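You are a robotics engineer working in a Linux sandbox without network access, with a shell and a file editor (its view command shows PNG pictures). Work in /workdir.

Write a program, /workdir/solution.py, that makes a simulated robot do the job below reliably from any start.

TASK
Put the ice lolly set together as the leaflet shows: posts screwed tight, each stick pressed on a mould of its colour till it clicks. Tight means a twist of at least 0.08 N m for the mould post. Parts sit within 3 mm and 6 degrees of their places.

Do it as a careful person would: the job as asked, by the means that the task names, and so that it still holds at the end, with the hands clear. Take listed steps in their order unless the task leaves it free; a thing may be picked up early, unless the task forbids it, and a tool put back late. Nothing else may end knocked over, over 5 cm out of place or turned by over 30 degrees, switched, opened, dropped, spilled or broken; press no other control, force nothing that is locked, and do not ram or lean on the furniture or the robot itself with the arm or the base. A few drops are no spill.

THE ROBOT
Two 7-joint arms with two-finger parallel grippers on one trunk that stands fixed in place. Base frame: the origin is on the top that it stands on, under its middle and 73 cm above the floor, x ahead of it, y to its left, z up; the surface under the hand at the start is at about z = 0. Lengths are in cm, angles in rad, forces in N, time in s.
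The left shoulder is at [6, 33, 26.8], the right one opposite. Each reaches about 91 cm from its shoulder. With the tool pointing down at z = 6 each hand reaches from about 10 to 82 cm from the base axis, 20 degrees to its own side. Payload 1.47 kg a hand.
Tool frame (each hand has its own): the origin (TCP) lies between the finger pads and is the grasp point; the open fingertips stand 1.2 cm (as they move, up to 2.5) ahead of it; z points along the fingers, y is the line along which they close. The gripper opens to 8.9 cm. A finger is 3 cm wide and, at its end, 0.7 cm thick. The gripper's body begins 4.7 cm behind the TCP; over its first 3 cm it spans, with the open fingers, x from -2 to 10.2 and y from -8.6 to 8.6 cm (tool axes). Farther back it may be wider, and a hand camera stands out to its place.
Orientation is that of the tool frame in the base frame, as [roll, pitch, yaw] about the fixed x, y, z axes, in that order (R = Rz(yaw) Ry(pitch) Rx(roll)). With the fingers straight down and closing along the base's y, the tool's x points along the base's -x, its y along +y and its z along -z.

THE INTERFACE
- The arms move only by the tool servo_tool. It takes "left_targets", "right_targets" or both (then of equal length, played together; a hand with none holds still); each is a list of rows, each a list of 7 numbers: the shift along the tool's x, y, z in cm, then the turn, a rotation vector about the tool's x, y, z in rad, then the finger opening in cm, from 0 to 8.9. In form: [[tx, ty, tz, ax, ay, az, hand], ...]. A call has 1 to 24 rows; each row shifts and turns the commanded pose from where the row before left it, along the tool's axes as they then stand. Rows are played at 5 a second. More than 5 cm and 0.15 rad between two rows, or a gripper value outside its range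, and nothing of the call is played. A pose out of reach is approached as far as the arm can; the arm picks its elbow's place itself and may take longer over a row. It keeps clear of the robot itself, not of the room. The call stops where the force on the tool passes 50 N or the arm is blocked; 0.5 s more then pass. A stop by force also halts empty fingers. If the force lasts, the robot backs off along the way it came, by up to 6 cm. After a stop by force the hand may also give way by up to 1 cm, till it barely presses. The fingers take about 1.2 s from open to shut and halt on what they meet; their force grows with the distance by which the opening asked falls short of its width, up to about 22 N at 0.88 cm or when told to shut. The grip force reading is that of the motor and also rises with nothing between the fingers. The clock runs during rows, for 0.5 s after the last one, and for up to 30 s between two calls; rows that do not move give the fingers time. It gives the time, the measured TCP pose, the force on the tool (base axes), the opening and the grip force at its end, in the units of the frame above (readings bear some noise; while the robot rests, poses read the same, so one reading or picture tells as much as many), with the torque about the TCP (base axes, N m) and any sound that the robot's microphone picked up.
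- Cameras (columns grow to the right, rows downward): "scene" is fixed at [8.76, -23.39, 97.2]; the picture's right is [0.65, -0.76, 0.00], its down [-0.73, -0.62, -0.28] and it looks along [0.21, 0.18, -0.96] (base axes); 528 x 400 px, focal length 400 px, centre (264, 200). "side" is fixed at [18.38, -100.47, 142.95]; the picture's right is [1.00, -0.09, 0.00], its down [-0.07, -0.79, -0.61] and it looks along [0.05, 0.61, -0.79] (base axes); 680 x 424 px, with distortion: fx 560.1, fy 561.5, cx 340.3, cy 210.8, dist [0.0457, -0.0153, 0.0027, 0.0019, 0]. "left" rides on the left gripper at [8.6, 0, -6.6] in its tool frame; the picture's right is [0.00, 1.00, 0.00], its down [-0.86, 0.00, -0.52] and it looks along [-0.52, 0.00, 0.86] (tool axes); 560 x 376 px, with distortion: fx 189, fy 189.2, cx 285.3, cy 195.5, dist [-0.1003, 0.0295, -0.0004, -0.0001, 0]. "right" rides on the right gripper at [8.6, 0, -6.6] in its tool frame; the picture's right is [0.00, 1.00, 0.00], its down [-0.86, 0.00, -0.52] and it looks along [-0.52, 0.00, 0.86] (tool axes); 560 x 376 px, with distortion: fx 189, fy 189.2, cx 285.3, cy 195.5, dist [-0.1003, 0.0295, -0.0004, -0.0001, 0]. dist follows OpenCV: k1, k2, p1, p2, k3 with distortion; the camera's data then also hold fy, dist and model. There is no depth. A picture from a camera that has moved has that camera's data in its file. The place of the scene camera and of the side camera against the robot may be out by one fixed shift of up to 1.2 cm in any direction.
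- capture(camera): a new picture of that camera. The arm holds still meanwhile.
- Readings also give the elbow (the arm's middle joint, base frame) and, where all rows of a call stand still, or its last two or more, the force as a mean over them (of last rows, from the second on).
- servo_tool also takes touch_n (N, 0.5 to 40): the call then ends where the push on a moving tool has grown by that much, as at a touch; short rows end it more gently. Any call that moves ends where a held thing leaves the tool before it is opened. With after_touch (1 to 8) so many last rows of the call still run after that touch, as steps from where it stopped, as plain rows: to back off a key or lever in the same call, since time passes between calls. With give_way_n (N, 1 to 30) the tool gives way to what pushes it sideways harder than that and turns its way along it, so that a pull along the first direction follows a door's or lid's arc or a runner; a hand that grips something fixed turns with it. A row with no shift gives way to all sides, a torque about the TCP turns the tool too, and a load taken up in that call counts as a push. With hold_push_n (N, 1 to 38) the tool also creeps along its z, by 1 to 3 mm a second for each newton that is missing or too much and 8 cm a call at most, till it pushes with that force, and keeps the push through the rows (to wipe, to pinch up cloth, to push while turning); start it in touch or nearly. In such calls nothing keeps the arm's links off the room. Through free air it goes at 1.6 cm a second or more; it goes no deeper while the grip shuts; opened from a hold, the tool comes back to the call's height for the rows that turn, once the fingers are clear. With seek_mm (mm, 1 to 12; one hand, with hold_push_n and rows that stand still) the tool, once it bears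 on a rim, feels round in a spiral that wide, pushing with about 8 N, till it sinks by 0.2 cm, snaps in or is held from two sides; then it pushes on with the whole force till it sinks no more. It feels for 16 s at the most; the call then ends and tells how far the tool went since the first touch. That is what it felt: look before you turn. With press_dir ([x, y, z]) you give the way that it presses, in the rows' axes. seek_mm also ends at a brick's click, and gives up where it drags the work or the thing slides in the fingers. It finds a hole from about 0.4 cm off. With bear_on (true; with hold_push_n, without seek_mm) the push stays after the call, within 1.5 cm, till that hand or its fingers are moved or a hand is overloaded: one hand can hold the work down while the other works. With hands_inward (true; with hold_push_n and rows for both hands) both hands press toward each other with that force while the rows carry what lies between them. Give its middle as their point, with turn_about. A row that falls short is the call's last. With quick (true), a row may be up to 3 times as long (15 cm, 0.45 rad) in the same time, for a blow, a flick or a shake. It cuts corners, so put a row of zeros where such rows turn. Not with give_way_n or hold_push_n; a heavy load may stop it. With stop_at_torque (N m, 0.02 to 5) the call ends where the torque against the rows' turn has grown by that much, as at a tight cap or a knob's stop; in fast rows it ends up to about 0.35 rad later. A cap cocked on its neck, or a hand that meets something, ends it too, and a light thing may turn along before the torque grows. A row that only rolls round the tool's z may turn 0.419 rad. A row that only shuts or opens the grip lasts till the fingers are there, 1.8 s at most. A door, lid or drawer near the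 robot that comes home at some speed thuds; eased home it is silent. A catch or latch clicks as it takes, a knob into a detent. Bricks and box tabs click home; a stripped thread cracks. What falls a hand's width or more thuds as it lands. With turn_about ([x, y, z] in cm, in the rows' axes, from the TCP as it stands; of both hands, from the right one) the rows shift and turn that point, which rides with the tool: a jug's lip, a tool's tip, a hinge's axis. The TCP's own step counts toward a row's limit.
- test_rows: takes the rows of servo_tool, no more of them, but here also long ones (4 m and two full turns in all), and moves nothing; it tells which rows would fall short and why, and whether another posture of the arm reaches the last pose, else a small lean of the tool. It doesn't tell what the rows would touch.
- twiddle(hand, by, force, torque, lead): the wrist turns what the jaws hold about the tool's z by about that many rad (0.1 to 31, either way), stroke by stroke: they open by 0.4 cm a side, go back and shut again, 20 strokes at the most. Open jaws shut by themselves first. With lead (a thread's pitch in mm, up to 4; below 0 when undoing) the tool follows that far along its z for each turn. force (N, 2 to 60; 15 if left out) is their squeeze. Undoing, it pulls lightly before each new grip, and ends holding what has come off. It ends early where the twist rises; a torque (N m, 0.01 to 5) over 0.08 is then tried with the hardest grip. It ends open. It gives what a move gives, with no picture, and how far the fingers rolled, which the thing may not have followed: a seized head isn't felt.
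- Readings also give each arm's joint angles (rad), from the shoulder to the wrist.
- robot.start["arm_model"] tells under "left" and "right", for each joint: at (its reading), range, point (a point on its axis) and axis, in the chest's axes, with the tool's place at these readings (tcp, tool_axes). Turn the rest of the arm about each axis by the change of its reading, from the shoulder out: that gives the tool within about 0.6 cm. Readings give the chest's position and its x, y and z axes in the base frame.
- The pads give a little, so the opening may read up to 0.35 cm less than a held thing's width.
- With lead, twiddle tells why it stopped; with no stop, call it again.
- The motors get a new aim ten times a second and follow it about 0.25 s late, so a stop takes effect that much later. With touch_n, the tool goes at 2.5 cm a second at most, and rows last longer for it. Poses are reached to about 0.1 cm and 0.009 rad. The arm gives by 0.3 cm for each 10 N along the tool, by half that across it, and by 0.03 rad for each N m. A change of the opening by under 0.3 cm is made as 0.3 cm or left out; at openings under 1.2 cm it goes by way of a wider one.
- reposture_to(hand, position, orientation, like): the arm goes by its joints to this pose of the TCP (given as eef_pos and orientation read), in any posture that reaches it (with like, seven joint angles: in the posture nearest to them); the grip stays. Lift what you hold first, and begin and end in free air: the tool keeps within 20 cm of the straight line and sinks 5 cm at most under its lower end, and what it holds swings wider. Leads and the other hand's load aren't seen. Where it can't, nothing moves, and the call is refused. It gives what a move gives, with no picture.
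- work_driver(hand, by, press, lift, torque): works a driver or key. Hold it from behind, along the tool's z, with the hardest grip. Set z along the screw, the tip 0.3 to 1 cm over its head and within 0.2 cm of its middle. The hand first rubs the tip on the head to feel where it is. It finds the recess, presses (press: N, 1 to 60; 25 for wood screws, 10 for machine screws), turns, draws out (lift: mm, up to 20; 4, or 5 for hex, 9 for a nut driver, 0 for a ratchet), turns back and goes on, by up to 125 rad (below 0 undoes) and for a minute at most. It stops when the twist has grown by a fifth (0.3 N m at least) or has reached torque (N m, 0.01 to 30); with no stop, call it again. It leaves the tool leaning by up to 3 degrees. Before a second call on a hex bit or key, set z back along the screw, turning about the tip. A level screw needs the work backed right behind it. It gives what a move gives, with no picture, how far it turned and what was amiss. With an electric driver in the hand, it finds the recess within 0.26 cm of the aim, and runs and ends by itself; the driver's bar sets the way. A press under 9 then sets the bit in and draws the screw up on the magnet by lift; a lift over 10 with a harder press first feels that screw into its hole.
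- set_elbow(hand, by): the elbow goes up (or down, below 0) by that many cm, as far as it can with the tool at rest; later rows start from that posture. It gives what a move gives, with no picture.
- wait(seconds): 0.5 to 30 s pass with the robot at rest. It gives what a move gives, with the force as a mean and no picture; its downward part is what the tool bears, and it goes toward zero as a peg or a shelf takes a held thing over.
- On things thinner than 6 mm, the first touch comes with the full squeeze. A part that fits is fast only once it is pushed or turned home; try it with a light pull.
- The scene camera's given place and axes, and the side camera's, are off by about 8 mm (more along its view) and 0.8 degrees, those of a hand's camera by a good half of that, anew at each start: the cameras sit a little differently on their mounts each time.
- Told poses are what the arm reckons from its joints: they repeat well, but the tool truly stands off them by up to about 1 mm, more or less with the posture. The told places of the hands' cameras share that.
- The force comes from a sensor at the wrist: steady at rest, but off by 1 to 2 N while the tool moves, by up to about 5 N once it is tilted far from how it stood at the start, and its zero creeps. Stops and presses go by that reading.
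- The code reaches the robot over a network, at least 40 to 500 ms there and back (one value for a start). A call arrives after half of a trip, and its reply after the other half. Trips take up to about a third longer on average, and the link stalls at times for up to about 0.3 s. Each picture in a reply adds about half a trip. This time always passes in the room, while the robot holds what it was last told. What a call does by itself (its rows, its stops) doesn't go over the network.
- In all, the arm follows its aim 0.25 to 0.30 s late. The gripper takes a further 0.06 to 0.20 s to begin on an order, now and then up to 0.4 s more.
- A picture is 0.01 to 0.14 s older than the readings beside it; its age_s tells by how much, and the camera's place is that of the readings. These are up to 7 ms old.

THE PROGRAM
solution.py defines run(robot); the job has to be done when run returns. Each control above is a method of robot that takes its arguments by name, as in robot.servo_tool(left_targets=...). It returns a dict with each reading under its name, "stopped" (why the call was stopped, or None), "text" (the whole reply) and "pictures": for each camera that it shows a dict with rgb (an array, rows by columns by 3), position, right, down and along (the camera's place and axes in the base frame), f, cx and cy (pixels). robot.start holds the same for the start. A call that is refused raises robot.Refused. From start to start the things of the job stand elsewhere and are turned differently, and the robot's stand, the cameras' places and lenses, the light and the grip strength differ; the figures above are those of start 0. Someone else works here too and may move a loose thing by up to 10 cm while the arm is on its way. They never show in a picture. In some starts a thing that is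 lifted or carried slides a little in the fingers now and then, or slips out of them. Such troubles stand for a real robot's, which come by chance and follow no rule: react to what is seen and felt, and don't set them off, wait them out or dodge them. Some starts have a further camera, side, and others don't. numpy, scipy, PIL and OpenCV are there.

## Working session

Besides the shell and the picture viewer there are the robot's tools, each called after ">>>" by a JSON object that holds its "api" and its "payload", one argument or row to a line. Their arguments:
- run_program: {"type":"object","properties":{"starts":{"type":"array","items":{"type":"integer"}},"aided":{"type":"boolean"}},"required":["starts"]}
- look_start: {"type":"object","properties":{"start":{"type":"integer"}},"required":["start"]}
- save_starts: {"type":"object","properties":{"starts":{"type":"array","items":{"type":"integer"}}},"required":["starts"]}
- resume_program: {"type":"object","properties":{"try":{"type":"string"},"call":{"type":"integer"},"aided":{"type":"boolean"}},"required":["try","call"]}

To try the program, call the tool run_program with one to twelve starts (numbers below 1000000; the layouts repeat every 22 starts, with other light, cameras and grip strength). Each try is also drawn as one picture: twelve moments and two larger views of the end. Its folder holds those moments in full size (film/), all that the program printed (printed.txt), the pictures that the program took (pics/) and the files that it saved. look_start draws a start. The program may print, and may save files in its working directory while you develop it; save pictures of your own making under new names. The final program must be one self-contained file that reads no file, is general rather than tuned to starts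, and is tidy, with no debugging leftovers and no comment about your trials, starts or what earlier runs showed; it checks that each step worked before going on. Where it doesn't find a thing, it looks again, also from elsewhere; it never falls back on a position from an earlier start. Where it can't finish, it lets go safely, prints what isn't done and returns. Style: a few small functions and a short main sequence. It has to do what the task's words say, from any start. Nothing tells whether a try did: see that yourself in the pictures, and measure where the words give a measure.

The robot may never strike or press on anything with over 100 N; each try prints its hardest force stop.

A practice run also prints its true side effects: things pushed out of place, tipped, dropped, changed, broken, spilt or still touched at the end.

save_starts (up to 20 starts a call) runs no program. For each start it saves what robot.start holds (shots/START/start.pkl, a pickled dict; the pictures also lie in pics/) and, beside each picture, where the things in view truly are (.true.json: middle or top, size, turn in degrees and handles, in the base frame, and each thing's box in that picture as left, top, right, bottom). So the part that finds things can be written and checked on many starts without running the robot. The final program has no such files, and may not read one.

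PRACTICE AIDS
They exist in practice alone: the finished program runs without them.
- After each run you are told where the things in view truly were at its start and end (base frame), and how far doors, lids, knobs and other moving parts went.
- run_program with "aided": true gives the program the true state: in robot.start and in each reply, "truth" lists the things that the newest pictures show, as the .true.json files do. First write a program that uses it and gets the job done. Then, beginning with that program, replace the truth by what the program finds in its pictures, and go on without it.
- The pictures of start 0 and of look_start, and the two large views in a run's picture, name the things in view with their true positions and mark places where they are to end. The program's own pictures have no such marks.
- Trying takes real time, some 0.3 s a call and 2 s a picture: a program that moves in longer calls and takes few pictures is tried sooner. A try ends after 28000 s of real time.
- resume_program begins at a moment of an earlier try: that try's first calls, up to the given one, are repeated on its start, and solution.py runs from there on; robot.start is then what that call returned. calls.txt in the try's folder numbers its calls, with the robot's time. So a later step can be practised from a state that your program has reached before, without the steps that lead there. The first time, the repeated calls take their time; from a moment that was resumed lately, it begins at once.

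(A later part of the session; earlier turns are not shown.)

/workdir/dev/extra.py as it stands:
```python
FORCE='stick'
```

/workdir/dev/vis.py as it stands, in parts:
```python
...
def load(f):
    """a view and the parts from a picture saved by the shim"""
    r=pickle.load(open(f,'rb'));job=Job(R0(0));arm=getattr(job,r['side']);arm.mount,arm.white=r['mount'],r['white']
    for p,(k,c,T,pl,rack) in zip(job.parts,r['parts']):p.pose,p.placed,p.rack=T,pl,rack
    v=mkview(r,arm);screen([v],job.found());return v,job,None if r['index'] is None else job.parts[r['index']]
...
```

```bash
cd /workdir; cat src/e_job* dev/shim.py dev/build.sh dev/resume.sh dev/sum.sh
```

```text
# ------------------------------------------------------------------------------------ the job

# From how high above its seat a part is lowered, to where, with what push, and below which height it is in.
ENTRIES = {'post': (2.0, -0.2, 6, 0.65), 'deck': (2.0, -0.4, 3.5, 0.45), 'mould': (6.8, -0.5, 3.5, 0.9),
           'stick': (6.4, 4.3, 3.5, 4.9)}
PECKS = [(radius * np.cos(angle), radius * np.sin(angle))
         for radius, count in ((0.22, 6), (0.44, 12)) for angle in 2 * np.pi * np.arange(count) / count]


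class Job(Bench):
    lost = True         # whether the table has to be looked over before going on
    turned = 0.0        # how far the post in hand is screwed on

    def hands(self):
        return [self.right] if self.steadying else self.arms

    def options(self, part, start, goals):
        """The ways to take the part from start to one of the goals, the easiest first."""
        ghost, found = Part(part.kind, part.colour, start), []
        for arm in self.hands():
            room = self.room(arm, part)
            around = room if ghost.stands else self.room(arm, part, self.base)      # the tray's floor will be felt
            for pick, width, cost in grasps(ghost):
                cost += strain(arm, pick, width + 1.4, around) + 0.3 * arm.parked
                for goal in goals if cost < np.inf else []:
                    place = goal @ inv(start) @ pick
                    (reach, _, _, roll, _, _), source = arm.polar(place), arm.polar(pick)
                    total = cost + strain(arm, place, width + 1.0, room) + 0.1 * abs(roll - source[3])
                    total += 2 * (norm((place - pick)[:2, 3]) > 1)
                    total += 0.02 * (reach + source[0]) * (part.kind == 'post')
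                    found += [(total, arm, pick, width, place, goal)] if total < np.inf else []
        return [option[1:] for option in sorted(found, key=lambda option: option[0])]

    def plan(self, part, goals):
        """The easiest way that the arm can follow: the arm, the grip, its width and the goal."""
        refused = []
        for arm, pick, width, place, goal in self.options(part, part.pose, goals):
            if len(refused) > 150 or any(pick is other for other in refused):
                continue
            self.make_way(arm)
            if abs(arm.joints[2]) > 0.8:
                arm.shift_elbow(20)
            if not arm.can_follow([raised(pick, 8), pick]):
                refused.append(pick)
            elif not arm.can_follow([raised(pick, 8), raised(place, 7), place]):
                refused.append(place)
            else:
                return arm, pick, width, goal
        return None

    def approach(self, part, goals):
        """Brings a hand over the part and looks, anew if the part is not quite where it was thought."""
        for _ in range(4):
            if not (plan := self.plan(part, goals)):
                break
            arm, pick, width, goal = plan
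            arm.opening, before = width + 1.4, part.pose
            if fit([part], [self.look(arm, raised(pick, 8))], RESTING) < SEEN:
                break
            if drift(before, part.pose) < 1:
                return arm, part.pose @ inv(before) @ pick, width, goal
        raise Trouble(f'the {part} cannot be taken where it was')

    def take(self, part, goals):
        """Grips the part, and returns the arm and the goal that it has chosen, in the base's frame."""
        arm, pick, width, goal = self.approach(part, goals)
        leeway = 0 if part.stands else 0.6          # beside a lying part the fingertips go down till they touch
        arm.move(raised(pick, 4))
        if arm.lower(4 + leeway, 4, 0.5 - leeway / 2) and arm.pose[2, 3] > pick[2, 3] + leeway + 0.1:
            raise Trouble(f'the fingers met something on the way to the {part}')
        arm.grip(0)
        if abs(arm.width - width) > 0.4:
            raise Trouble(f'the {part} is not in the fingers')
        arm.load, arm.grasp, arm.source, arm.held = part, arm.width, part.pose, inv(arm.pose) @ part.pose
        arm.held[1, 3] -= apply(arm.held, (0, 0, max(GRIPS[part.kind][0], 0)))[1]      # the fingers centre it
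        self.pending, part.rack = (part, inv(self.base.pose) @ goal), 0
        return arm, self.pending[1]

    def offset(self, arm, seat):
        """Where the held part is, seen from its seat."""
        return (inv(self.base.pose @ seat) @ arm.pose @ arm.held)[:3, 3]

    def entered(self, arm):
        part, seat = self.pending
        offset = self.offset(arm, seat)
        return norm(offset[:2]) < 0.7 and offset[2] < ENTRIES[part.kind][-1]

    def regard(self, arm, view):
        """Sees whether the held part has slid in the fingers."""
        part = arm.load
        before, freedom = part.pose, [.15, .15, 1, .02, .02, .005] if part is self.deck else [.03, .03, 1, .005, .005, .005]
        quality = fit([part], [view], np.array(freedom), pivot=pose(arm.pose[:3, 3]), reaches=(12, 7, 4, 2.5, 2))
        if quality > SEEN and (part is self.deck or drift(before, part.pose) > 0.38):
            arm.held = inv(arm.pose) @ part.pose

    def line_up(self, arm, seat, height):
        """Carries the held part to this height over its seat, checking both by sight."""
        if arm.load is self.deck:       # it will hide the base
            self.track(self.look(arm, raised(arm.aim, 9)))
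        for _ in range(3):
            view = self.look(arm, raised(self.base.pose @ seat @ inv(arm.held), height + 1))
            self.regard(arm, view)
            if arm.load is self.deck or self.track(view):
                return arm.move(raised(self.base.pose @ seat @ inv(arm.held), height))
        raise Trouble('the set does not stay put')

    def enter(self, arm, seat):
        """Lowers the held part into its seat; where it meets a rim, it is lifted and tried at the spots round about."""
        part = arm.load
        height, depth, push, _ = ENTRIES[part.kind]
        self.turned = self.left.clicks = self.right.clicks = 0
        self.line_up(arm, seat, height)
        arm.lower(height - depth, push, (height - depth) / 17)
        for x, y in PECKS:
            if self.entered(arm):
                return
            height = self.offset(arm, seat)[2] + 0.35
            arm.play([raised(arm.aim, 0.35), *[pose((x, y, height)) @ self.base.pose @ seat @ inv(arm.held)] * 2])
            arm.lower(height - depth, push, max(0.12, (height - depth) / 23))
        if part.kind == 'post':         # it may have slid and caught the thread, and would then drag the base along
            arm.load = None
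        raise Trouble(f'the {part} does not go into its place')

    def put_down(self, arm, where, height):
        part = arm.load
        self.travel(arm, raised(where @ inv(arm.held), height))
        arm.lower(height + 0.5, 3, height / 15)
        part.pose = where
        self.let_go(arm)

    def let_go(self, arm):
        arm.load = None
        arm.play([arm.pose])
        arm.grip(min(8.9, arm.width + 1.1))
        arm.move(raised(arm.aim, 7))

    def finish(self, arm, part, seat):
        """Lets go and looks. A post's twist and a stick's click have told already; the rest must be seen in place."""
        part.pose, part.placed, self.sights = self.base.pose @ seat, True, []
        self.let_go(arm)
        view = self.look(arm)
        self.track(view)
        if part.kind in ('deck', 'mould') and match([part], [view]) < 0.2:
            part.placed = False
            raise Trouble(f'the {part} does not sit in its place')

    def clear_of_shoulder(self, arm):
        """The least move of the base, within the room it has, that takes its studs out of the arm's blind zone."""
        rim = ring(1.9, *SHAPES['base'][0][-1][1:], 2)
        rim = np.vstack([rim + share * (np.roll(rim, 1, axis=0) - rim) for share in np.arange(0, 1, 0.1)])
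        room = self.room(arm, self.base, own_column=False)

        def cost(move):
            where = pose((*move[:2], 0)) @ self.base.pose @ upright((0, 0, 0), move[2])
            studs = apply(where, [(STUD_X, 0, 0), (-STUD_X, 0, 0)]) - arm.shoulder
            gap = room.gap(np.c_[apply(where, rim), np.full(len(rim), 0.8)])
            return 4 * max(0, 20.5 - norm(studs[:, :2], axis=1).min()) + 8 * max(0, -gap) + norm(move * [1, 1, 8])

        moves = np.array(list(itertools.product(np.arange(0, 4.1, .5), range(-2, 3), np.arange(-.3, .31, .05))))
        *shift, turn = min(moves, key=cost)
        return pose((*shift, 0)) @ self.base.pose @ upright((0, 0, 0), turn)

    def slide_base(self):
        """Where the base lies too near a shoulder, two fingertips on it draw it out a little."""
        arm = min(self.arms, key=lambda arm: norm(self.base.position - arm.shoulder))
        for _ in range(3):
            goal, room = self.clear_of_shoulder(arm), self.room(arm, self.base)
            if drift(self.base.pose, goal) < 1.2:
                return
            holds = [tool_pose((x, -2.5, 0.5), -np.pi / 2, (lean, 0, 0)) @ pose((-1.5, 0, -tip_reach(8.9)))
                     for x in (0, 3, -3) for lean in (0.1, 0.2, 0.3)]
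            hold = min(holds, key=lambda h: sum(strain(arm, at @ h, 8.9, room) for at in (self.base.pose, goal)))
            self.make_way(arm)
            arm.opening = 8.9
            self.travel(arm, raised(self.base.pose @ hold, 1.5))
            if not arm.lower(2.5, 4):
                raise Trouble('the base is not felt where it was')
            arm.play(arm.route([goal @ inv(self.base.pose) @ raised(arm.aim, -0.1)], 0.4))
            self.base.pose = goal
            self.track(self.look(arm, raised(arm.aim, 12)))

    def screw(self, arm, post):
        """Turns the post home, stroke by stroke, till the twist has twice stopped the hand."""
        (radius, azimuth, *_), height, room = arm.polar(arm.pose), arm.aim[2, 3], self.room(arm, post)
        height += self.turned * THREAD_PITCH / (2 * np.pi)

        def at(roll, push=0.0):
            return arm.from_polar(radius, azimuth, height - push - self.turned * THREAD_PITCH / (2 * np.pi), roll)

        def rolls(end, step):
            start = arm.polar(arm.aim)[3]
            return np.linspace(start, end, int(abs(end - start) / step) + 2)[1:]

        span, stops, almost = 0.6, 0, THREAD_ANGLE - 2.7
        while span < 1.95 and all(strain(arm, at(side * (span + 0.2)), 3, room) < 9 for side in (1, -1)):
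            span += 0.2
        for _ in range(int(16 / span) + 5):
            start, near = arm.polar(arm.aim)[3], self.turned > almost - 0.1
            end, push, step = (-span, 0.7, 0.1) if near else (max(-span, start - almost + self.turned), 0.35, 0.4)
            arm.play([at(start, push)] * 2)
            arm.play([at(roll, push) for roll in rolls(min(end, start), step)], stop_at_torque=0.14)
            stops += bool(arm.stopped)
            now = arm.polar(arm.pose)[3]
            self.turned += start - now
            if stops >= 2 and self.turned > THREAD_ANGLE / 2:
                return
            if now < 0.6 - span:
                arm.play([at(now)])
                arm.grip(2.9)
                arm.play([at(roll) for roll in rolls(span, 0.41)])
                arm.grip(0)
                if abs(arm.width - GRIPS['post'][1]) > 0.4:
                    break
        raise Trouble(f'the {post} does not come tight')

    def steady(self):
        """Rests the left fingertips on the deck's end, which would tip when a stick is pressed."""
        arm = self.left
        holds = [self.deck.pose @ upright((10.15 + 2 * turn, 0, 0.4), turn) @ tool_pose((0, 0, 0), 0, (0, lean, 0))
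                 @ pose((-1.5, 0, -tip_reach(8.9))) for lean in (0.9, 0.72, 0.55) for turn in (0, -0.28)]
        radius, azimuth, *_ = arm.polar(holds[0])
        self.make_way(arm)
        arm.opening, ready = 8.9, arm.from_polar(max(radius - 6, 30), azimuth + 0.35, 28, 1.6)
        self.travel(arm, ready)
        arm.settle(ready)
        for hold in holds:
            if self.room(arm, self.deck).gap(arm.balls(hold)) > 0 and arm.can_follow([raised(hold, 8), hold]):
                self.travel(arm, raised(hold, 1.2))
                if not arm.lower(2, 3) or abs(arm.pose[2, 3] - hold[2, 3]) > 0.5:
                    raise Trouble('the deck is not felt where it was')
                arm.play([raised(arm.aim, -0.3)] * 2)
                self.steadying, self.sights = True, []
                return
        raise Trouble('the left hand cannot steady the deck')

    def press(self, arm, stick, seat):
        """Pushes the stick down, harder and harder, till it has clicked."""
        arm.lower(max(self.offset(arm, seat)[2], 0) + 0.9, 12, 0.25)
        if not (self.left.clicks or self.right.clicks):     # its plug may stand on the mould's rim
            arm.seek()
        while not (self.left.clicks or self.right.clicks):
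            if arm.push > 42 or (inv(self.base.pose @ seat) @ arm.aim @ arm.held)[2, 3] < -2.5:
                raise Trouble(f'the {stick} does not click')
            arm.play([raised(arm.aim, -0.2)] * 2)

    def places(self, part):
        return [self.base.pose @ seat for seat in self.seats(part)]

    def relay(self, part):
        """Sets the part down on a clear spot from where it can go on: upright if a hand can, else on its side."""
        goals, spots = self.places(part), self.clearings(part)
        for rest in [rest for rest, rack in RESTS[part.kind] if not rack and part is not self.deck][:-1]:
            rests = [upright(spot, yaw) @ rest for spot in spots for yaw in np.arange(8) * np.pi / 4]
            goals = [where for where in rests if self.options(part, where, goals)]
            if self.plan(part, goals):
                arm, goal = self.take(part, goals)
                return self.put_down(arm, self.base.pose @ goal, 2)
        raise Trouble(f'no hand can take the {part} to its place')

    def next_part(self, kind):
        """A part that is half in already, else the nearest to a shoulder of those that a hand can take to a seat."""
        def effort(part):
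            begun = min(norm((part.position - place[:3, 3])[:2]) for place in self.places(part)) < 1
            reach = min(norm((part.position - arm.shoulder)[:2]) for arm in self.arms)
            return not begun, -part.position[1] if kind == 'post' else reach

        for relays in range(4):
            parts = sorted(self.loose(kind), key=effort)
            for part in parts:
                if (part.stands or kind != 'post') and self.plan(part, self.places(part)):
                    return part
            self.relay(parts[0])
        raise Trouble(f'no hand can take a {kind} to its place')

    def mount(self, kind):
        """Puts one more part of this kind into its place."""
        if kind == 'stick' and not self.steadying:
            self.steady()
        part = self.next_part(kind)
        arm, seat = self.take(part, self.places(part))
        if not self.entered(arm):
            self.enter(arm, seat)
        arm.load = None
        if kind == 'post':
            self.screw(arm, part)
        if kind == 'stick':
            self.press(arm, part, seat)
        self.finish(arm, part, seat)

    def withdraw(self):
        """Puts back what is held and takes both hands out of the way."""
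        for arm in self.arms[::-1]:
            arm.read(self.robot.wait(seconds=1))
            if arm.holds and not self.entered(arm):
                self.put_down(arm, arm.source, 6.5)
            elif arm.pose[2, 3] < 21:
                self.let_go(arm)
            arm.load = None
            self.park(arm)
        self.steadying = False

    def attempt(self, step, *arguments):
        """Does the step; after a mishap it looks the table over afresh and tries again."""
        for _ in range(5):
            try:
                if self.lost:
                    self.withdraw()
                    self.survey()
                    self.lost = False
                return step(*arguments)
            except (Trouble, self.robot.Refused) as trouble:
                self.lost, why = True, trouble
        raise Trouble(why)


def run(robot):
    job = Job(robot)
    try:
        job.attempt(job.slide_base)
        for kind in ('post', 'deck', 'mould', 'stick'):
            while job.loose(kind):
                job.attempt(job.mount, kind)
    except Trouble as why:
        print(f'Stopped, as {why}. Not in place:', ', '.join(str(part) for part in job.parts if not part.placed))
    try:
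        job.withdraw()
    except (Trouble, robot.Refused) as why:
        print(f'The hands are not parked, as {why}.')


# ==== development shim
import pickle, time, traceback
NAMES={'base':'mould base','deck':'mould deck','post':'mould post','mould':'lolly mould','stick':'lolly stick'}
HALF={'base':.95,'deck':.2,'post':3.7,'mould':4.2,'stick':5.1}
DEV={'calls':0,'n':0,'t':0,'truth':None,'job':None}
def log(*a):
    with open('log.txt','a') as f: print(*[np.round(x,2).tolist() if isinstance(x,(np.ndarray,float)) else x for x in a],file=f)
def patch(owner,name):
    def deco(f):
        old=getattr(owner,name) if owner else globals()[name]
        new=lambda *a,**k:f(old,*a,**k)
        setattr(owner,name,new) if owner else globals().__setitem__(name,new)
    return deco
def err(part):
    ts=[t for t in DEV['truth'] or [] if t['name']==NAMES[part.kind]]
    if not ts or part.pose is None:return ''
    mid=apply(part.pose,(0,0,HALF[part.kind]));t=min(ts,key=lambda t:norm(mid-t['centre']))
    e=np.r_[mid-t['centre'],0 if part.kind=='post' else np.degrees(wrap(2*(yaw_of(part.pose)-np.radians(t['yaw'])))/2),t['tilt']]
    return ('BIG ' if norm(e[:3])>.25 or abs(e[3])>2.5 else 'e ')+str(np.round(e,2).tolist())
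class Proxy:
    def __init__(s,r):s._r=r
    def __getattr__(s,n):
        f=getattr(s._r,n)
        if n in('start','Refused') or not callable(f):return f
        def g(*a,**k):
            try:r=f(*a,**k)
            except s._r.Refused as e:
                log('   REFUSED',n,str(e)[:150]);raise
            DEV['t']=r.get('t',DEV['t']);DEV['calls']+=1
            if n=='capture':DEV['truth']=r.get('truth')
            if n=='test_rows':
                if 'fall short' in r['text']:log('   TEST',r['text'][:160].replace('\n',' '))
            else:
                for l in r['text'].split('\n'):
                    if 'heard' in l:log('   HEARD',r['t'],l)
                if n in('set_elbow','reposture_to'):log('   ',n,k['hand'],r[k['hand']+'_joint angles'])
                if 'out of reach' in r['text'] or r['stopped'] and not any(w in r['text'] for w in('was asked','amount asked','it sank')):log('   STOP',r['t'],n,r['stopped'] or 'reach')
            return r
        return g
@patch(Trouble,'__init__')
def _(old,s,*a):
    log('   TROUBLE',DEV['t'],*a,[f.name for f in traceback.extract_stack()[:-2] if f.name not in('_','<lambda>')][-4:]);Exception.__init__(s,*a)
@patch(Bench,'look')
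def _(old,s,arm,where=None):
    v=old(s,arm,where);tag=[f.name for f in traceback.extract_stack() if f.name not in('_','<lambda>','<listcomp>')][-1]
    pickle.dump(dict(pic=v.picture,side=arm.side,tool=arm.pose,width=arm.width,mount=arm.mount,white=arm.white,truth=DEV['truth'],tag=tag,
        parts=[(p.kind,p.colour,p.pose,p.placed,p.rack) for p in s.parts],hands=s.other(arm).balls() if s.steadying else None,
        index=s.parts.index(DEV['part']) if DEV.get('part') else None),open(f"{DEV['n']:03d}_{tag}.pkl",'wb'));DEV['n']+=1
    return v
@patch(Bench,'survey')
def _(old,s):
    t=time.process_time();old(s);log('survey',DEV['t'],'cpu',time.process_time()-t,'pic',DEV['n'])
    for p in s.parts:
        if not p.placed or p is s.base:log('     ',str(p),p.middle,round(np.degrees(yaw_of(p.pose))),'' if p.stands else 'LIES')
@patch(None,'fit')
def _(old,parts,views,*a,**k):
    b=parts[0].pose;q=old(parts,views,*a,**k);tag=[f.name for f in traceback.extract_stack() if f.name not in('_','<lambda>')][-1]
    if tag in('approach','regard','calibrate') or tag=='track' and k['reaches'][0]==3:log('   fit',tag,DEV['n']-1,'q',float(q),'d',float(drift(b,parts[0].pose)),err(parts[0]))
    return q
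@patch(Job,'mount')
def _(old,s,kind):
    log('t',DEV['t'],kind,'call',DEV['calls'])
    keep=lambda o:{k:v for k,v in o.__dict__.items() if k not in('robot','arms','left','right','sights') and not callable(v)}
    P=lambda p:None if p is None else s.parts.index(p)
    st=keep(s);st['parts']=[dict(p.__dict__) for p in s.parts];st['pending']=s.pending and (P(s.pending[0]),s.pending[1])
    for k in('furniture','neighbour'):st[k]=[tuple(b) for b in st[k]]
    del st['base'],st['deck']
    pickle.dump((st,[keep(a)|{'load':None} for a in s.arms]),open(f"state_{DEV['calls']}.pkl",'wb'))
    return old(s,kind)
@patch(Job,'plan')
def _(old,s,part,goals):
    DEV['part']=part;r=old(s,part,goals)
    if not r:log('  NOPLAN',str(part),part.position,len(goals));return r
    if not any(f.name=='approach' for f in traceback.extract_stack()):return r
    arm,pick,width,goal=r
    log('  plan',str(part),arm.side,width,arm.polar(pick),arm.polar(goal@inv(part.pose)@pick));return r
@patch(Job,'relay')
def _(old,s,part):
    log('  RELAY',str(part),part.middle,np.array(s.clearings(part))[:,:2]);old(s,part);log('   set down',part.middle,part.stands)
@patch(Job,'take')
def _(old,s,*a):
    r=old(s,*a);DEV['seat']=r[1];log('   gripped',r[0].width);return r
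@patch(Arm,'lower')
def _(old,s,d,t,*a):
    r=old(s,d,t,*a)
    if s.held is not None and s.opening==0:log('   lower',float(d),r,DEV['job'].offset(s,DEV['seat']),s.push)
    return r
@patch(Arm,'seek')
def _(old,s):
    old(s);log('   SEEK',DEV['job'].offset(s,DEV['seat']),(s.stopped or '')[:70])
@patch(Job,'screw')
def _(old,s,arm,post):
    old(s,arm,post);log('   screwed',float(s.turned))
@patch(Job,'press')
def _(old,s,arm,stick,seat):
    old(s,arm,stick,seat);log('   pressed',s.offset(arm,seat),arm.push)
@patch(Job,'steady')
def _(old,s):
    old(s);log('   steady',s.left.polar(s.left.pose),s.left.push,s.left.joints)
@patch(Job,'__init__')
def _(old,s,robot):
    old(s,robot);DEV['job']=s
    if 'STATE' in globals():
        import base64
        st,arms=pickle.loads(base64.b64decode(STATE))
        for p,d in zip(s.parts,st.pop('parts')):p.__dict__.update(d)
        for k in('furniture','neighbour'):st[k]=[Box(*b) for b in st[k]]
        st['pending']=st['pending'] and (s.parts[st['pending'][0]],st['pending'][1])
        s.__dict__.update(st);s.lost=False;s.slide_base=lambda:None
        for a,d in zip(s.arms,arms):a.__dict__.update(d)
@patch(None,'run')
def _(old,robot):
    try:old(Proxy(robot))
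    except Exception:
        log(traceback.format_exc());raise
    log('END',DEV['t'],'cpu',time.process_time(),[str(p) for p in DEV['job'].parts if not p.placed])
@patch(Job,'clear_of_shoulder')
def _(old,s,arm):
    g=old(s,arm);log('  SLIDE',s.base.position,float(np.degrees(yaw_of(s.base.pose))),'->',g[:2,3],float(np.degrees(yaw_of(g))));return g

# forced drops, for practice
DEV['carry']=0
@patch(Bench,'travel')
def _(old,s,arm,goal):
    if arm.load and 'line_up' in [f.name for f in traceback.extract_stack()] and norm((goal-arm.aim)[:2,3])>6:
        DEV['carry']+=1;share=globals().get('DROPS',{}).get(DEV['carry'])
        if share is not None:
            def move(*stops):
                del arm.move
                way=arm.route(stops);n=max(2,int(share*len(way)));arm.play(way[:max(n-4,1)])
                rows=arm.rows(way[max(n-4,1):n+2])
                for r in rows[1:]:r[6]=arm.width+2
                arm.read(s.robot.servo_tool(**{arm.side+'_targets':rows}));arm.aim=arm.pose;log('   DROP',str(arm.load),arm.pose[:3,3])
                arm.opening=arm.width;arm.grip(arm.opening+.5);arm.grip(0);raise Trouble('the held thing left the tool')
            arm.move=move
    old(s,arm,goal)
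#!/bin/bash
# usage: build.sh [extra files appended after the program]
cd /workdir; cat src/a_base.py src/b_vision.py src/c_plan.py src/d_bench.py src/e_job.py "$@" > solution.py; python -m py_compile solution.py && wc -l solution.py
#!/bin/bash
# dev/resume.sh <run folder> <call> [python lines]: builds solution.py with that saved state
cd /workdir
python3 - "$@" <<'PY'
import sys,base64
open('dev/extra.py','w').write('\n'+(f"STATE={base64.b64encode(open(f'runs/{sys.argv[1]}/state_{sys.argv[2]}.pkl','rb').read())!r}\n" if sys.argv[1]!='-' else '')+'\n'.join(sys.argv[3:])+'\n')
PY
dev/build.sh dev/shim.py dev/extra.py
#!/bin/bash
# short digest of a run's logs
for d in $(ls -d /workdir/runs/$1_* | sort -V); do echo "== $(basename $d) seeks $(grep -c SEEK $d/log.txt) tests $(grep -c TEST $d/log.txt) snaps $(grep -c 'HEARD.*snap' $d/log.txt) big $(grep -v calibrate $d/log.txt | grep -c BIG) screwed $(grep screwed $d/log.txt | awk '{print $2}' | paste -sd,) $(grep END $d/log.txt | cut -c1-70)"
grep -E "TROUBLE|REFUSED|STOP|HEARD|Error|LIES" $d/log.txt | grep -v -e "set_elbow reach" -e "heard: snap" | cut -c1-170 | head -${2:-8}; done
```

```bash
cd /workdir; dev/build.sh dev/shim.py
```

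```text
1265 solution.py
```

>>> {"api": "run_program", "payload": {
  "starts": [56],
  "aided": true
}}

```text
start 56: the program ran to its end; ended at 962 s after 592 calls; force stops 0; side effects: none; picture: runs/042_start56/film.png
truly, at the start (base frame, cm): mould base middle [23.2, -33.7, 1.0], turned -60.0 degrees; mould deck middle [41.5, -29.1, 2.2], turned -92.0 degrees; lolly mould middle [15.6, -6.2, 4.8], turned -99.0 degrees; lolly mould middle [23.0, 1.7, 4.8], turned -99.0 degrees; lolly mould middle [17.0, 2.6, 4.8], turned -99.0 degrees; lolly mould middle [27.4, -8.2, 4.8], turned -99.0 degrees; lolly mould middle [28.9, 0.7, 4.8], turned -99.0 degrees; lolly mould middle [21.5, -7.2, 4.8], turned -99.0 degrees; mould post middle [43.9, -14.0, 3.7], turned 89.0 degrees; mould post middle [41.7, -46.2, 3.7], turned 59.0 degrees; lolly stick middle [23.1, -53.7, 5.9], turned -84.0 degrees; lolly stick middle [18.1, -63.2, 5.9], turned -84.0 degrees; lolly stick middle [24.1, -62.6, 5.9], turned -84.0 degrees; lolly stick middle [11.2, -54.9, 5.9], turned -84.0 degrees; lolly stick middle [12.1, -63.8, 5.9], turned -84.0 degrees; lolly stick middle [17.2, -54.3, 5.9], turned -84.0 degrees
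truly, at the end (base frame, cm): mould base middle [26.4, -32.6, 1.0], turned -67.0 degrees; mould deck middle [26.4, -32.7, 7.2], turned -67.0 degrees; lolly mould middle [26.5, -26.4, 5.6], turned -67.0 degrees; lolly mould middle [21.8, -28.5, 5.6], turned -64.0 degrees; lolly mould middle [28.8, -31.7, 5.6], turned 113.0 degrees; lolly mould middle [23.9, -33.6, 5.6], turned -67.0 degrees; lolly mould middle [31.0, -36.8, 5.6], turned 113.0 degrees; lolly mould middle [26.2, -38.8, 5.6], turned 113.0 degrees; mould post middle [30.3, -41.7, 4.5], turned -30.0 degrees; mould post middle [22.5, -23.5, 4.5], turned 137.0 degrees; lolly stick middle [21.8, -28.5, 9.3], turned -67.0 degrees; lolly stick middle [26.5, -26.4, 9.3], turned -67.0 degrees; lolly stick middle [28.8, -31.6, 9.3], turned -66.0 degrees; lolly stick middle [23.9, -33.7, 9.3], turned -66.0 degrees; lolly stick middle [31.0, -36.8, 9.3], turned -66.0 degrees; lolly stick middle [26.2, -38.9, 9.3], turned -67.0 degrees
```

```bash
cd /workdir; dev/sum.sh 042 20; cut -c1-150 runs/042_start56/log.txt | head -120
```

```text
== 042_start56 seeks 0 tests 0 snaps 6 big 5 screwed 18.9,18.93 END 961.9 cpu 32.83 []
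   TROUBLE 184.2 the grey post does not go into its place ['run', 'attempt', 'mount', 'enter']
      grey post [27.21, -21.05, 2.13] 114 LIES
   STOP 485.8 servo_tool stopped in row 3 (right hand): the held thing left the tool; the commanded pose is now the measured one
   TROUBLE 485.8 the white deck has slipped ['travel', 'move', 'play', 'servo']
    reposture_to left [-0.904, -0.328, -0.037, 1.995, -0.012, 1.473, -1.588]
    reposture_to left [-0.929, -0.326, -0.017, 1.993, -0.005, 1.475, 0.862]
   fit calibrate 3 q 0.63 d 0.01 e [-0.11, -0.01, 0.03, 0.48, 0.0]
   fit calibrate 7 q 0.64 d 0.16 e [0.01, -0.1, 0.03, 0.35, 0.0]
   fit calibrate 7 q 0.76 d 0.49 BIG [-0.05, -0.56, 0.03, 0.22, 0.0]
   fit calibrate 11 q 0.88 d 0.46 e [-0.11, -0.12, 0.03, 0.14, 0.0]
survey 72.1 cpu 3.18 pic 12
      blue base [23.11, -33.81, 0.51] 120 
      white deck [41.47, -29.2, 2.21] 88 
      orange mould [22.83, 1.45, 4.8] 82 
      orange mould [15.26, -6.19, 4.8] 82 
      yellow mould [27.35, -8.29, 4.8] 82 
      yellow mould [16.95, 2.51, 4.8] 82 
      purple mould [28.81, 0.53, 4.8] 82 
      purple mould [21.29, -7.29, 4.8] 82 
      orange stick [18.22, -63.28, 5.9] -89 
      orange stick [23.24, -53.8, 5.9] -89 
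      yellow stick [24.21, -62.64, 5.9] -89 
      yellow stick [11.18, -55.04, 5.9] -89 
      purple stick [17.24, -54.43, 5.9] -89 
      purple stick [12.25, -63.91, 5.9] -89 
      grey post [43.88, -13.96, 3.7] 45 
      grey post [41.65, -46.52, 3.7] 65 
  SLIDE [23.11, -33.81, 0.01] 119.77 -> [25.61, -31.81] 102.58
    reposture_to left [-0.904, -0.328, -0.038, 1.993, -0.01, 1.475, 0.504]
   fit track 12 q 0.6 d 0.02 e [0.12, 0.0, -0.02, -0.19, 0.0]
  SLIDE [25.12, -32.2, 0.03] 108.81 -> [26.12, -32.2] 103.08
   fit track 13 q 0.42 d 0.03 e [0.15, -0.0, -0.01, 0.55, 0.0]
  SLIDE [25.85, -32.1, 0.04] 105.55 -> [25.85, -32.1] 102.68
t 104.7 post call 49
  plan grey post right 1.9 [42.39, 0.47, 6.5, 0.32, -0.0, -0.0] [20.12, 0.55, 7.33, 0.25, -0.0, -0.0]
   fit approach 14 q 0.67 d 0.45 BIG [-0.09, -0.31, -0.0, 0.0, 0.0]
   gripped 1.88
   fit regard 15 q 0.31 d 0.09 BIG [-0.2, -0.18, -0.09, 0.0, 0.0]
   fit track 15 q 0.51 d 0.06 e [0.15, 0.03, -0.0, 0.58, 0.0]
   lower 2.2 True [0.08, -0.02, 1.01] 0.0
   lower 1.56 True [0.13, -0.14, 1.02] 0.2
   lower 1.57 True [0.18, 0.03, 1.01] 0.5
   lower 1.56 True [0.07, 0.2, 1.02] 0.2
   lower 1.57 True [-0.18, 0.16, 0.92] 0.1
   lower 1.47 True [-0.21, 0.02, 0.88] 0.0
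   lower 1.43 True [-0.03, -0.2, 1.01] 0.3
   lower 1.56 True [0.31, -0.39, 1.01] 0.5
   lower 1.56 True [0.45, -0.1, 1.0] 0.5
   lower 1.55 True [0.42, 0.16, 1.0] 0.6
   lower 1.55 True [0.31, 0.28, 0.99] -0.1
   lower 1.54 True [0.13, 0.4, 1.01] 0.6
   lower 1.56 True [-0.11, 0.41, 0.99] 0.3
   lower 1.54 True [-0.38, 0.31, 1.02] 0.7
   lower 1.57 True [-0.4, 0.14, 1.0] -0.2
   lower 1.55 True [-0.39, -0.11, 1.0] -0.1
   lower 1.55 True [-0.32, -0.33, 1.01] 0.5
   lower 1.56 True [-0.16, -0.36, 0.99] 0.7
   lower 1.54 True [0.14, -0.44, 0.97] 0.6
   TROUBLE 184.2 the grey post does not go into its place ['run', 'attempt', 'mount', 'enter']
survey 232.3 cpu 8.05 pic 28
      blue base [25.77, -32.23, 0.5] 106 
      white deck [41.52, -29.18, 2.21] 88 
      orange mould [15.51, -6.29, 4.8] 81 
      orange mould [22.85, 1.57, 4.8] 81 
      yellow mould [27.37, -8.36, 4.8] 81 
      yellow mould [16.96, 2.57, 4.8] 81 
      purple mould [28.77, 0.63, 4.8] 81 
      purple mould [21.35, -7.25, 4.8] 81 
      orange stick [18.29, -63.28, 5.9] -85 
      orange stick [23.27, -53.73, 5.9] -85 
      yellow stick [11.34, -54.98, 5.9] -85 
      yellow stick [24.21, -62.62, 5.9] -85 
      purple stick [17.3, -54.38, 5.9] -85 
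      purple stick [12.43, -63.83, 5.9] -85 
      grey post [41.72, -46.27, 3.7] 40 
      grey post [27.21, -21.05, 2.13] 114 LIES
t 232.3 post call 131
  plan grey post right 1.9 [38.11, -0.36, 6.5, 1.06, 0.0, -0.0] [19.92, 0.54, 7.3, 1.31, -0.0, -0.0]
   fit approach 28 q 0.68 d 0.75 e [-0.13, -0.13, 0.0, 0.0, 0.0]
   gripped 1.88
   fit regard 29 q 0.47 d 0.07 e [-0.0, -0.11, 0.05, 0.0, 1.0]
   fit track 29 q 0.61 d 0.01 e [0.19, -0.12, -0.04, 0.18, 0.0]
   lower 2.2 True [0.04, -0.12, 1.32] 0.5
   lower 1.87 True [-0.1, -0.18, 1.33] 0.2
   lower 1.88 True [0.17, -0.15, 1.29] -0.1
   lower 1.84 True [0.23, 0.06, 0.95] 0.3
   lower 1.5 True [0.06, 0.24, 0.41] 0.4
   screwed 18.9
   fit track 30 q 0.67 d 0.01 e [0.07, -0.05, -0.03, 0.35, 0.0]
t 340.7 post call 193
  RELAY grey post [27.21, -21.05, 2.13] [[37.39, -55.22], [39.39, -7.22], [41.39, -49.22], [33.39, -49.22]]
    set_elbow right [0.703, -1.014, -0.173, 3.028, -0.162, 1.127, -1.775]
   STOP 344.0 set_elbow reach
  plan grey post right 1.9 [27.02, 0.5, 3.58, -0.07, -0.12, 0.36] [31.37, -0.51, 6.61, -1.06, -1.01, 0.0]
   fit approach 31 q 1.0 d 1.09 e [-0.05, -0.08, 0.13, 0.0, 78.0]
  plan grey post right 1.9 [27.17, 0.53, 3.58, 0.04, -0.16, 0.34] [31.37, -0.51, 6.61, -1.06, -1.01, 0.0]
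   fit approach 32 q 0.98 d 0.14 e [0.07, -0.02, 0.13, 0.0, 78.0]
   gripped 1.88
   lower 2.5 True [0.01, -0.05, 0.12] 0.7
   set down [33.39, -49.22, 3.7] True
  plan grey post right 1.9 [31.83, -0.53, 6.5, 0.53, 0.0, -0.0] [25.49, -0.32, 7.32, 0.17, -0.0, -0.0]
   fit approach 33 q 0.66 d 0.53 e [-0.16, -0.1, -0.0, 0.0, 0.0]
   gripped 1.88
   fit regard 34 q 0.55 d 0.07 e [-0.09, -0.06, 0.04, 0.0, 1.0]
   fit track 34 q 0.6 d 0.02 e [0.11, -0.13, -0.01, 0.05, 0.0]
   lower 2.2 True [0.05, 0.04, 1.06] 0.6
   lower 1.61 True [0.21, -0.01, 1.03] 0.7
   lower 1.58 True [0.09, 0.24, 1.07] 0.3
   lower 1.62 True [-0.11, 0.14, 0.41] 0.7
   screwed 18.93
   fit track 35 q 0.64 d 0.01 e [-0.01, 0.03, 0.01, 0.37, 0.0]
t 474.1 deck call 274
  plan white deck right 2.9 [35.72, 0.11, 3.48, 1.43, 0.0, -0.0] [20.2, 0.04, 8.53, 1.94, -0.0, 0.0]
   fit approach 36 q 0.8 d 0.02 e [0.01, -0.09, 0.02, 0.37, 0.0]
   gripped 2.81
   STOP 485.8 servo_tool stopped in row 3 (right hand): the held thing left the tool; the commanded pose is now the measured one
   TROUBLE 485.8 the white deck has slipped ['travel', 'move', 'play', 'servo']
    reposture_to right [-0.904, -0.325, -0.037, 1.991, -0.01, 1.473, -1.428]
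    reposture_to left [-0.929, -0.328, -0.019, 1.993, -0.003, 1.473, 0.714]
survey 535.6 cpu 8.41 pic 49
      blue base [26.3, -32.42, 0.5] 113 
      white deck [41.36, -29.25, 2.21] 88 
      orange mould [15.52, -6.28, 4.8] 80 
      orange mould [22.91, 1.61, 4.8] 80 
```

```bash
cd /workdir; cat dev/probe_post.py; for r in 039 040 041; do echo == $r; cut -c1-170 runs/${r}_start56/log.txt | tail -32; done
```

```text
# ==== probe
def run(robot):
    arm=Arm(robot,'right');arm.opening=0
    def show(tag):
        r=robot.wait(seconds=.5);tr=robot.capture(camera='right')['truth']
        p=min([t for t in tr if t['name']=='mould post'],key=lambda t:norm(np.array(t['centre'][:2])-arm.pose[:2,3]))
        b=[t for t in tr if t['name']=='mould base'][0]
        stud=min([np.array(b['centre'][:2])+k*9.9*np.array([np.cos(np.radians(b['yaw'])),np.sin(np.radians(b['yaw']))]) for k in(1,-1)],key=lambda q:norm(q-arm.pose[:2,3]))
        print(tag,r['right_eef_pos'],'F',r['right_wrist_force'],'post',p['centre'],p['tilt'],'stud',stud.round(2),b['tilt'])
    show('start');top=raised(arm.aim,-0.75);arm.move(top)
    for dy in np.arange(-.1,.51,.1):
        line=[]
        for dx in np.arange(-.5,.21,.1):
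            p=pose((dx,dy,0))@top
            arm.play([raised(arm.aim,top[2,3]-arm.aim[2,3]),p,p])
            hit=arm.play([raised(p,-.1*k) for k in range(1,8)],touch_n=2.5)
            line.append('%s%.2f'%('*' if hit else ' ',arm.pose[2,3]-7.34))
        print('%.1f'%dy,' '.join(line))
    arm.move(top);show('end')
== 039
== 040
== 041cut: runs/039_start56/log.txt: No such file or directory
cut: runs/040_start56/log.txt: No such file or directory
cut: runs/041_start56/log.txt: No such file or directory
```

```bash
cd /workdir; sed -n 120,200p runs/042_start56/log.txt | cut -c1-150; python - <<'E'
import pickle,glob
for f in sorted(glob.glob('runs/042_start56/0*.pkl'))[14:31]:
    d=pickle.load(open(f,'rb'))
    print(f[-20:],[(t['name'][6:],t['centre'],t['yaw'],t['tilt']) for t in d['truth'] if t['name'] in('mould post','mould base')])
E
```

```text
      orange mould [22.91, 1.61, 4.8] 80 
      yellow mould [27.34, -8.33, 4.8] 80 
      yellow mould [16.98, 2.58, 4.8] 80 
      purple mould [28.82, 0.66, 4.8] 80 
      purple mould [21.38, -7.21, 4.8] 80 
      orange stick [18.29, -63.32, 5.9] -85 
      orange stick [23.3, -53.72, 5.9] -85 
      yellow stick [11.33, -54.98, 5.9] -85 
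      yellow stick [24.22, -62.65, 5.9] -85 
      purple stick [17.3, -54.39, 5.9] -85 
      purple stick [12.42, -63.88, 5.9] -85 
t 535.6 deck call 318
    set_elbow right [-0.236, -0.389, 0.445, 2.178, 0.169, 1.321, 0.14]
   STOP 545.6 set_elbow reach
  plan white deck right 2.9 [35.56, 0.11, 3.48, 1.43, 0.0, -0.0] [20.31, 0.03, 8.47, 1.95, 0.0, -0.0]
   fit approach 49 q 0.79 d 0.03 e [0.06, -0.07, 0.03, 0.27, 0.0]
   gripped 2.81
   fit track 50 q 0.72 d 0.07 BIG [-0.3, -0.06, -0.05, 0.6, 0.0]
   fit regard 51 q 0.56 d 0.2 e [0.06, -0.06, 0.11, 0.63, 0.0]
   lower 2.4 True [-0.0, -0.04, 1.28] 0.4
   lower 2.03 True [-0.1, -0.16, 0.18] 0.5
   fit track 52 q 0.66 d 0.01 e [-0.05, -0.1, -0.02, 0.44, 0.0]
t 572.8 mould call 341
  plan orange mould right 2.3 [28.36, 1.23, 9.64, 0.17, 0.0, -0.0] [21.32, 0.32, 10.47, 1.66, -0.0, -0.0]
   fit approach 53 q 0.62 d 0.11 e [-0.01, -0.13, -0.0, -0.94, 0.0]
   gripped 2.23
   fit regard 54 q 0.48 d 0.1 e [0.03, -0.05, 0.09, 0.1, 0.0]
   fit track 54 q 0.69 d 0.06 e [-0.05, -0.1, -0.02, 0.44, 0.0]
   lower 7.3 True [0.05, -0.02, -0.06] 2.3
   fit track 55 q 0.64 d 0.01 e [-0.05, -0.1, -0.0, 0.36, 0.0]
t 597.9 mould call 360
  plan purple mould right 2.3 [30.03, 1.03, 9.64, 0.36, 0.0, -0.0] [20.65, -0.27, 10.49, -0.89, -0.0, -0.0]
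   fit approach 56 q 0.7 d 0.21 e [0.0, -0.12, -0.0, -1.47, 0.0]
   gripped 2.23
   fit regard 57 q 0.58 d 0.11 e [-0.06, 0.13, -0.14, 0.49, 1.0]
   fit track 57 q 0.63 d 0.11 e [-0.03, -0.16, -0.0, 0.31, 0.0]
   lower 7.3 True [-0.01, 0.06, -0.06] 1.3
   fit track 58 q 0.65 d 0.01 e [0.04, -0.21, 0.0, -0.15, 0.0]
t 624.8 mould call 379
  plan yellow mould right 2.3 [37.24, 1.27, 9.64, 0.12, 0.0, -0.0] [22.57, 0.06, 10.5, -1.22, -0.0, 0.0]
   fit approach 59 q 0.64 d 0.36 e [0.11, -0.1, -0.0, 0.6, 0.0]
   gripped 2.23
   fit regard 60 q 0.62 d 0.16 BIG [-0.13, 0.18, -0.12, -0.04, 0.0]
   fit track 60 q 0.63 d 0.0 e [0.01, -0.13, -0.0, -0.18, 0.0]
   lower 7.3 True [-0.01, -0.13, -0.04] 0.9
   fit track 61 q 0.63 d 0.0 e [-0.02, -0.11, -0.01, 0.64, 0.0]
t 654.1 mould call 398
  plan yellow mould right 2.3 [32.62, 0.86, 9.64, 0.54, 0.0, -0.0] [17.81, -0.04, 10.49, 2.02, -0.0, 0.0]
   fit approach 62 q 0.62 d 0.21 e [0.03, -0.17, 0.0, -0.09, 0.0]
   gripped 2.23
   fit regard 63 q 0.54 d 0.1 e [0.05, -0.2, 0.06, -0.07, 1.0]
   fit track 63 q 0.62 d 0.02 e [-0.02, -0.1, -0.0, 0.6, 0.0]
   lower 7.3 True [-0.09, -0.11, -0.05] 0.9
   fit track 64 q 0.6 d 0.01 e [0.02, -0.03, 0.01, 0.62, 0.0]
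t 681.6 mould call 417
  plan orange mould right 2.3 [38.35, 1.12, 9.87, 0.28, 0.17, -0.03] [16.27, 0.27, 10.73, 1.71, 0.16, 0.07]
   fit approach 65 q 0.59 d 0.35 e [0.02, -0.17, -0.0, 0.77, 0.0]
   gripped 2.23
   fit regard 66 q 0.51 d 0.28 e [0.05, -0.11, 0.22, -0.53, 1.0]
   fit track 66 q 0.62 d 0.06 e [0.03, -0.03, 0.01, 0.56, 0.0]
   lower 7.3 True [-0.01, 0.09, -0.19] 1.9
   fit track 67 q 0.66 d 0.0 e [0.01, -0.02, 0.01, 0.59, 0.0]
t 708.0 mould call 436
  plan purple mould right 2.3 [40.66, 0.98, 9.65, 0.42, 0.0, -0.0] [25.2, -0.14, 10.51, -1.02, -0.0, 0.0]
   fit approach 68 q 0.72 d 0.38 e [-0.0, -0.14, 0.0, 1.06, 0.0]
   gripped 2.23
   fit regard 69 q 0.59 d 0.05 e [-0.13, 0.12, -0.0, -0.47, 0.0]
   fit track 69 q 0.61 d 0.16 e [0.0, -0.04, 0.02, 0.46, 0.0]
   lower 7.3 True [0.06, -0.01, -0.05] 1.5
   fit track 70 q 0.59 d 0.01 e [0.07, -0.22, 0.03, 0.62, 0.0]
t 734.1 stick call 454
    reposture_to right [-0.991, -0.328, 0.033, 1.993, 0.012, 1.475, 1.005]
    reposture_to left [0.969, 0.171, -0.031, 1.679, 0.007, 1.295, 1.593]
   steady [58.83, -1.29, 9.34, -3.01, -0.83, -0.36] 3.6 [1.244, 0.525, 0.187, 2.356, 0.407, -0.681, 2.899]
  plan yellow stick right 0.8 [22.62, -1.33, 9.63, -0.14, 0.0, -0.0] [18.01, -0.04, 13.11, -1.12, -0.0, 0.0]
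   fit approach 71 q 0.65 d 0.18 e [0.06, -0.04, 0.0, 0.11, 0.0]
   gripped 0.79
   fit regard 72 q 0.44 d 0.1 e [-0.0, -0.08, 0.07, -0.17, 0.0]
   fit track 72 q 0.57 d 0.0 e [-0.0, -0.07, 0.03, 0.58, 0.0]
   lower 2.1 False [0.0, 0.02, 4.26] 0.3
   HEARD 779.9 heard: snap
t56/014_approach.pkl [('base', [25.7, -32.1, 1.0], -75.0, 0), ('post', [43.9, -14.0, 3.7], 89.0, 0), ('post', [41.7, -46.2, 3.7], 59.0, 0)]
rt56/015_line_up.pkl [('base', [25.7, -32.1, 1.0], -75.0, 0), ('post', [23.4, -22.4, 7.6], 89.0, 0), ('post', [41.7, -46.2, 3.7], 59.0, 0)]
art56/016_survey.pkl [('base', [25.6, -32.1, 1.0], -74.0, 0), ('post', [27.2, -21.0, 2.0], 109.0, 80), ('post', [41.7, -46.2, 3.7], 59.0, 0)]
art56/017_survey.pkl [('base', [25.6, -32.1, 1.0], -74.0, 0), ('post', [27.2, -21.0, 2.0], 109.0, 80), ('post', [41.7, -46.2, 3.7], 59.0, 0)]
art56/018_survey.pkl [('base', [25.6, -32.1, 1.0], -74.0, 0), ('post', [27.2, -21.0, 2.0], 109.0, 80), ('post', [41.7, -46.2, 3.7], 59.0, 0)]
art56/019_survey.pkl [('base', [25.6, -32.1, 1.0], -74.0, 0), ('post', [27.2, -21.0, 2.0], 109.0, 80), ('post', [41.7, -46.2, 3.7], 59.0, 0)]
art56/020_survey.pkl [('base', [25.6, -32.1, 1.0], -74.0, 0), ('post', [27.2, -21.0, 2.0], 109.0, 80), ('post', [41.7, -46.2, 3.7], 59.0, 0)]
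art56/021_survey.pkl [('base', [25.6, -32.1, 1.0], -74.0, 0), ('post', [27.2, -21.0, 2.0], 109.0, 80), ('post', [41.7, -46.2, 3.7], 59.0, 0)]
art56/022_survey.pkl [('base', [25.6, -32.1, 1.0], -74.0, 0), ('post', [27.2, -21.0, 2.0], 109.0, 80), ('post', [41.7, -46.2, 3.7], 59.0, 0)]
art56/023_survey.pkl [('base', [25.6, -32.1, 1.0], -74.0, 0), ('post', [27.2, -21.0, 2.0], 109.0, 80), ('post', [41.7, -46.2, 3.7], 59.0, 0)]
art56/024_survey.pkl [('base', [25.6, -32.1, 1.0], -74.0, 0), ('post', [27.2, -21.0, 2.0], 109.0, 80), ('post', [41.7, -46.2, 3.7], 59.0, 0)]
art56/025_survey.pkl [('base', [25.6, -32.1, 1.0], -74.0, 0), ('post', [27.2, -21.0, 2.0], 109.0, 80), ('post', [41.7, -46.2, 3.7], 59.0, 0)]
art56/026_survey.pkl [('base', [25.6, -32.1, 1.0], -74.0, 0), ('post', [27.2, -21.0, 2.0], 109.0, 80), ('post', [41.7, -46.2, 3.7], 59.0, 0)]
art56/027_survey.pkl [('base', [25.6, -32.1, 1.0], -74.0, 0), ('post', [27.2, -21.0, 2.0], 109.0, 80), ('post', [41.7, -46.2, 3.7], 59.0, 0)]
t56/028_approach.pkl [('base', [25.6, -32.1, 1.0], -74.0, 0), ('post', [27.2, -21.0, 2.0], 109.0, 80), ('post', [41.7, -46.2, 3.7], 59.0, 0)]
rt56/029_line_up.pkl [('base', [25.6, -32.1, 1.0], -74.0, 0), ('post', [27.2, -21.0, 2.0], 109.0, 80), ('post', [23.1, -22.6, 7.5], 129.0, 1)]
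art56/030_finish.pkl [('base', [26.5, -31.8, 1.0], -69.0, 0), ('post', [27.2, -20.6, 2.0], 118.0, 78), ('post', [22.9, -22.6, 4.5], 135.0, 0)]
```

```bash
cd /workdir; for r in 038 039 040 041; do echo == $r; cut -c1-190 runs/${r}_start56/printed.txt | tail -14; done; grep -h "lower 2.2" runs/0{2,3}*/log.txt | awk '{print $0}' | cut -c1-70 | awk -F'[][]' '{split($2,a,","); if (a[3]<0.65) i++; else o++} END {print i, o}'
```

```text
== 038
stopped in row 4 (right hand): the force on the tool changed by as much as was asked; the commanded pose now lies on the row's line, as far along as the tool got []
start [28.88, -41.88, 8.44] w 1.88 F [-0.1, 0.1, -0.2] M [-0.02, -0.02, 0.01] post [29.1, -41.9, 5.6] 28.0 2 stud [ 28.86 -41.72] [25.8, -32.3, 1.0] -72.0 0
== 039
stopped in row 4 (right hand): it sank and bears again, or is held from two sides; the commanded pose is now the measured one ['the right tool went since the first touch: [-0.39, -0.28, -0.6
start [28.64, -42.19, 7.72] w 1.88 F [-0.3, 0.3, 0.2] M [-0.03, -0.02, 0.0] post [28.9, -42.2, 5.0] 30.0 9 stud [ 28.23 -42.12] [25.5, -32.6, 1.0] -74.0 0
== 040
None []
start [28.69, -42.19, 7.74] w 1.88 F [-1.8, 1.1, 8.3] M [0.05, 0.07, 0.0] post [28.6, -42.3, 5.0] -95.0 10 stud [ 28.99 -41.87] [26.1, -32.4, 1.0] -73.0 0
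== 041
start [28.85, -41.84, 9.46] F [-0.1, -0.1, -0.1] post [29.1, -41.9, 6.6] 0 stud [ 28.86 -41.72] 0
-0.1 *1.08 *1.08 *1.02 *1.10 *1.07 *1.09 *1.10 *1.10
0.0 *1.09 *1.02  0.61 *0.96 *1.06 *1.08 *1.06 *1.08
0.1 *0.94 *0.93 *1.37 *1.37 *1.38 *1.37 *1.38 *1.38
0.2 *1.37 *1.37 *1.38 *1.39 *1.37 *1.37 *1.35 *1.38
0.3 *1.37 *1.38 *1.37 *1.37 *1.35 *1.38 *1.37 *1.36
0.4 *1.37 *1.38 *1.37 *1.38 *1.37 *1.38 *1.38 *1.37
0.5 *1.36 *1.38 *1.38 *1.37 *1.39 *1.35 *1.37 *1.37
end [28.81, -41.88, 8.72] F [-0.4, 0.0, 0.3] post [29.0, -41.9, 5.0] 0 stud [ 28.96 -41.92] 0
 
```

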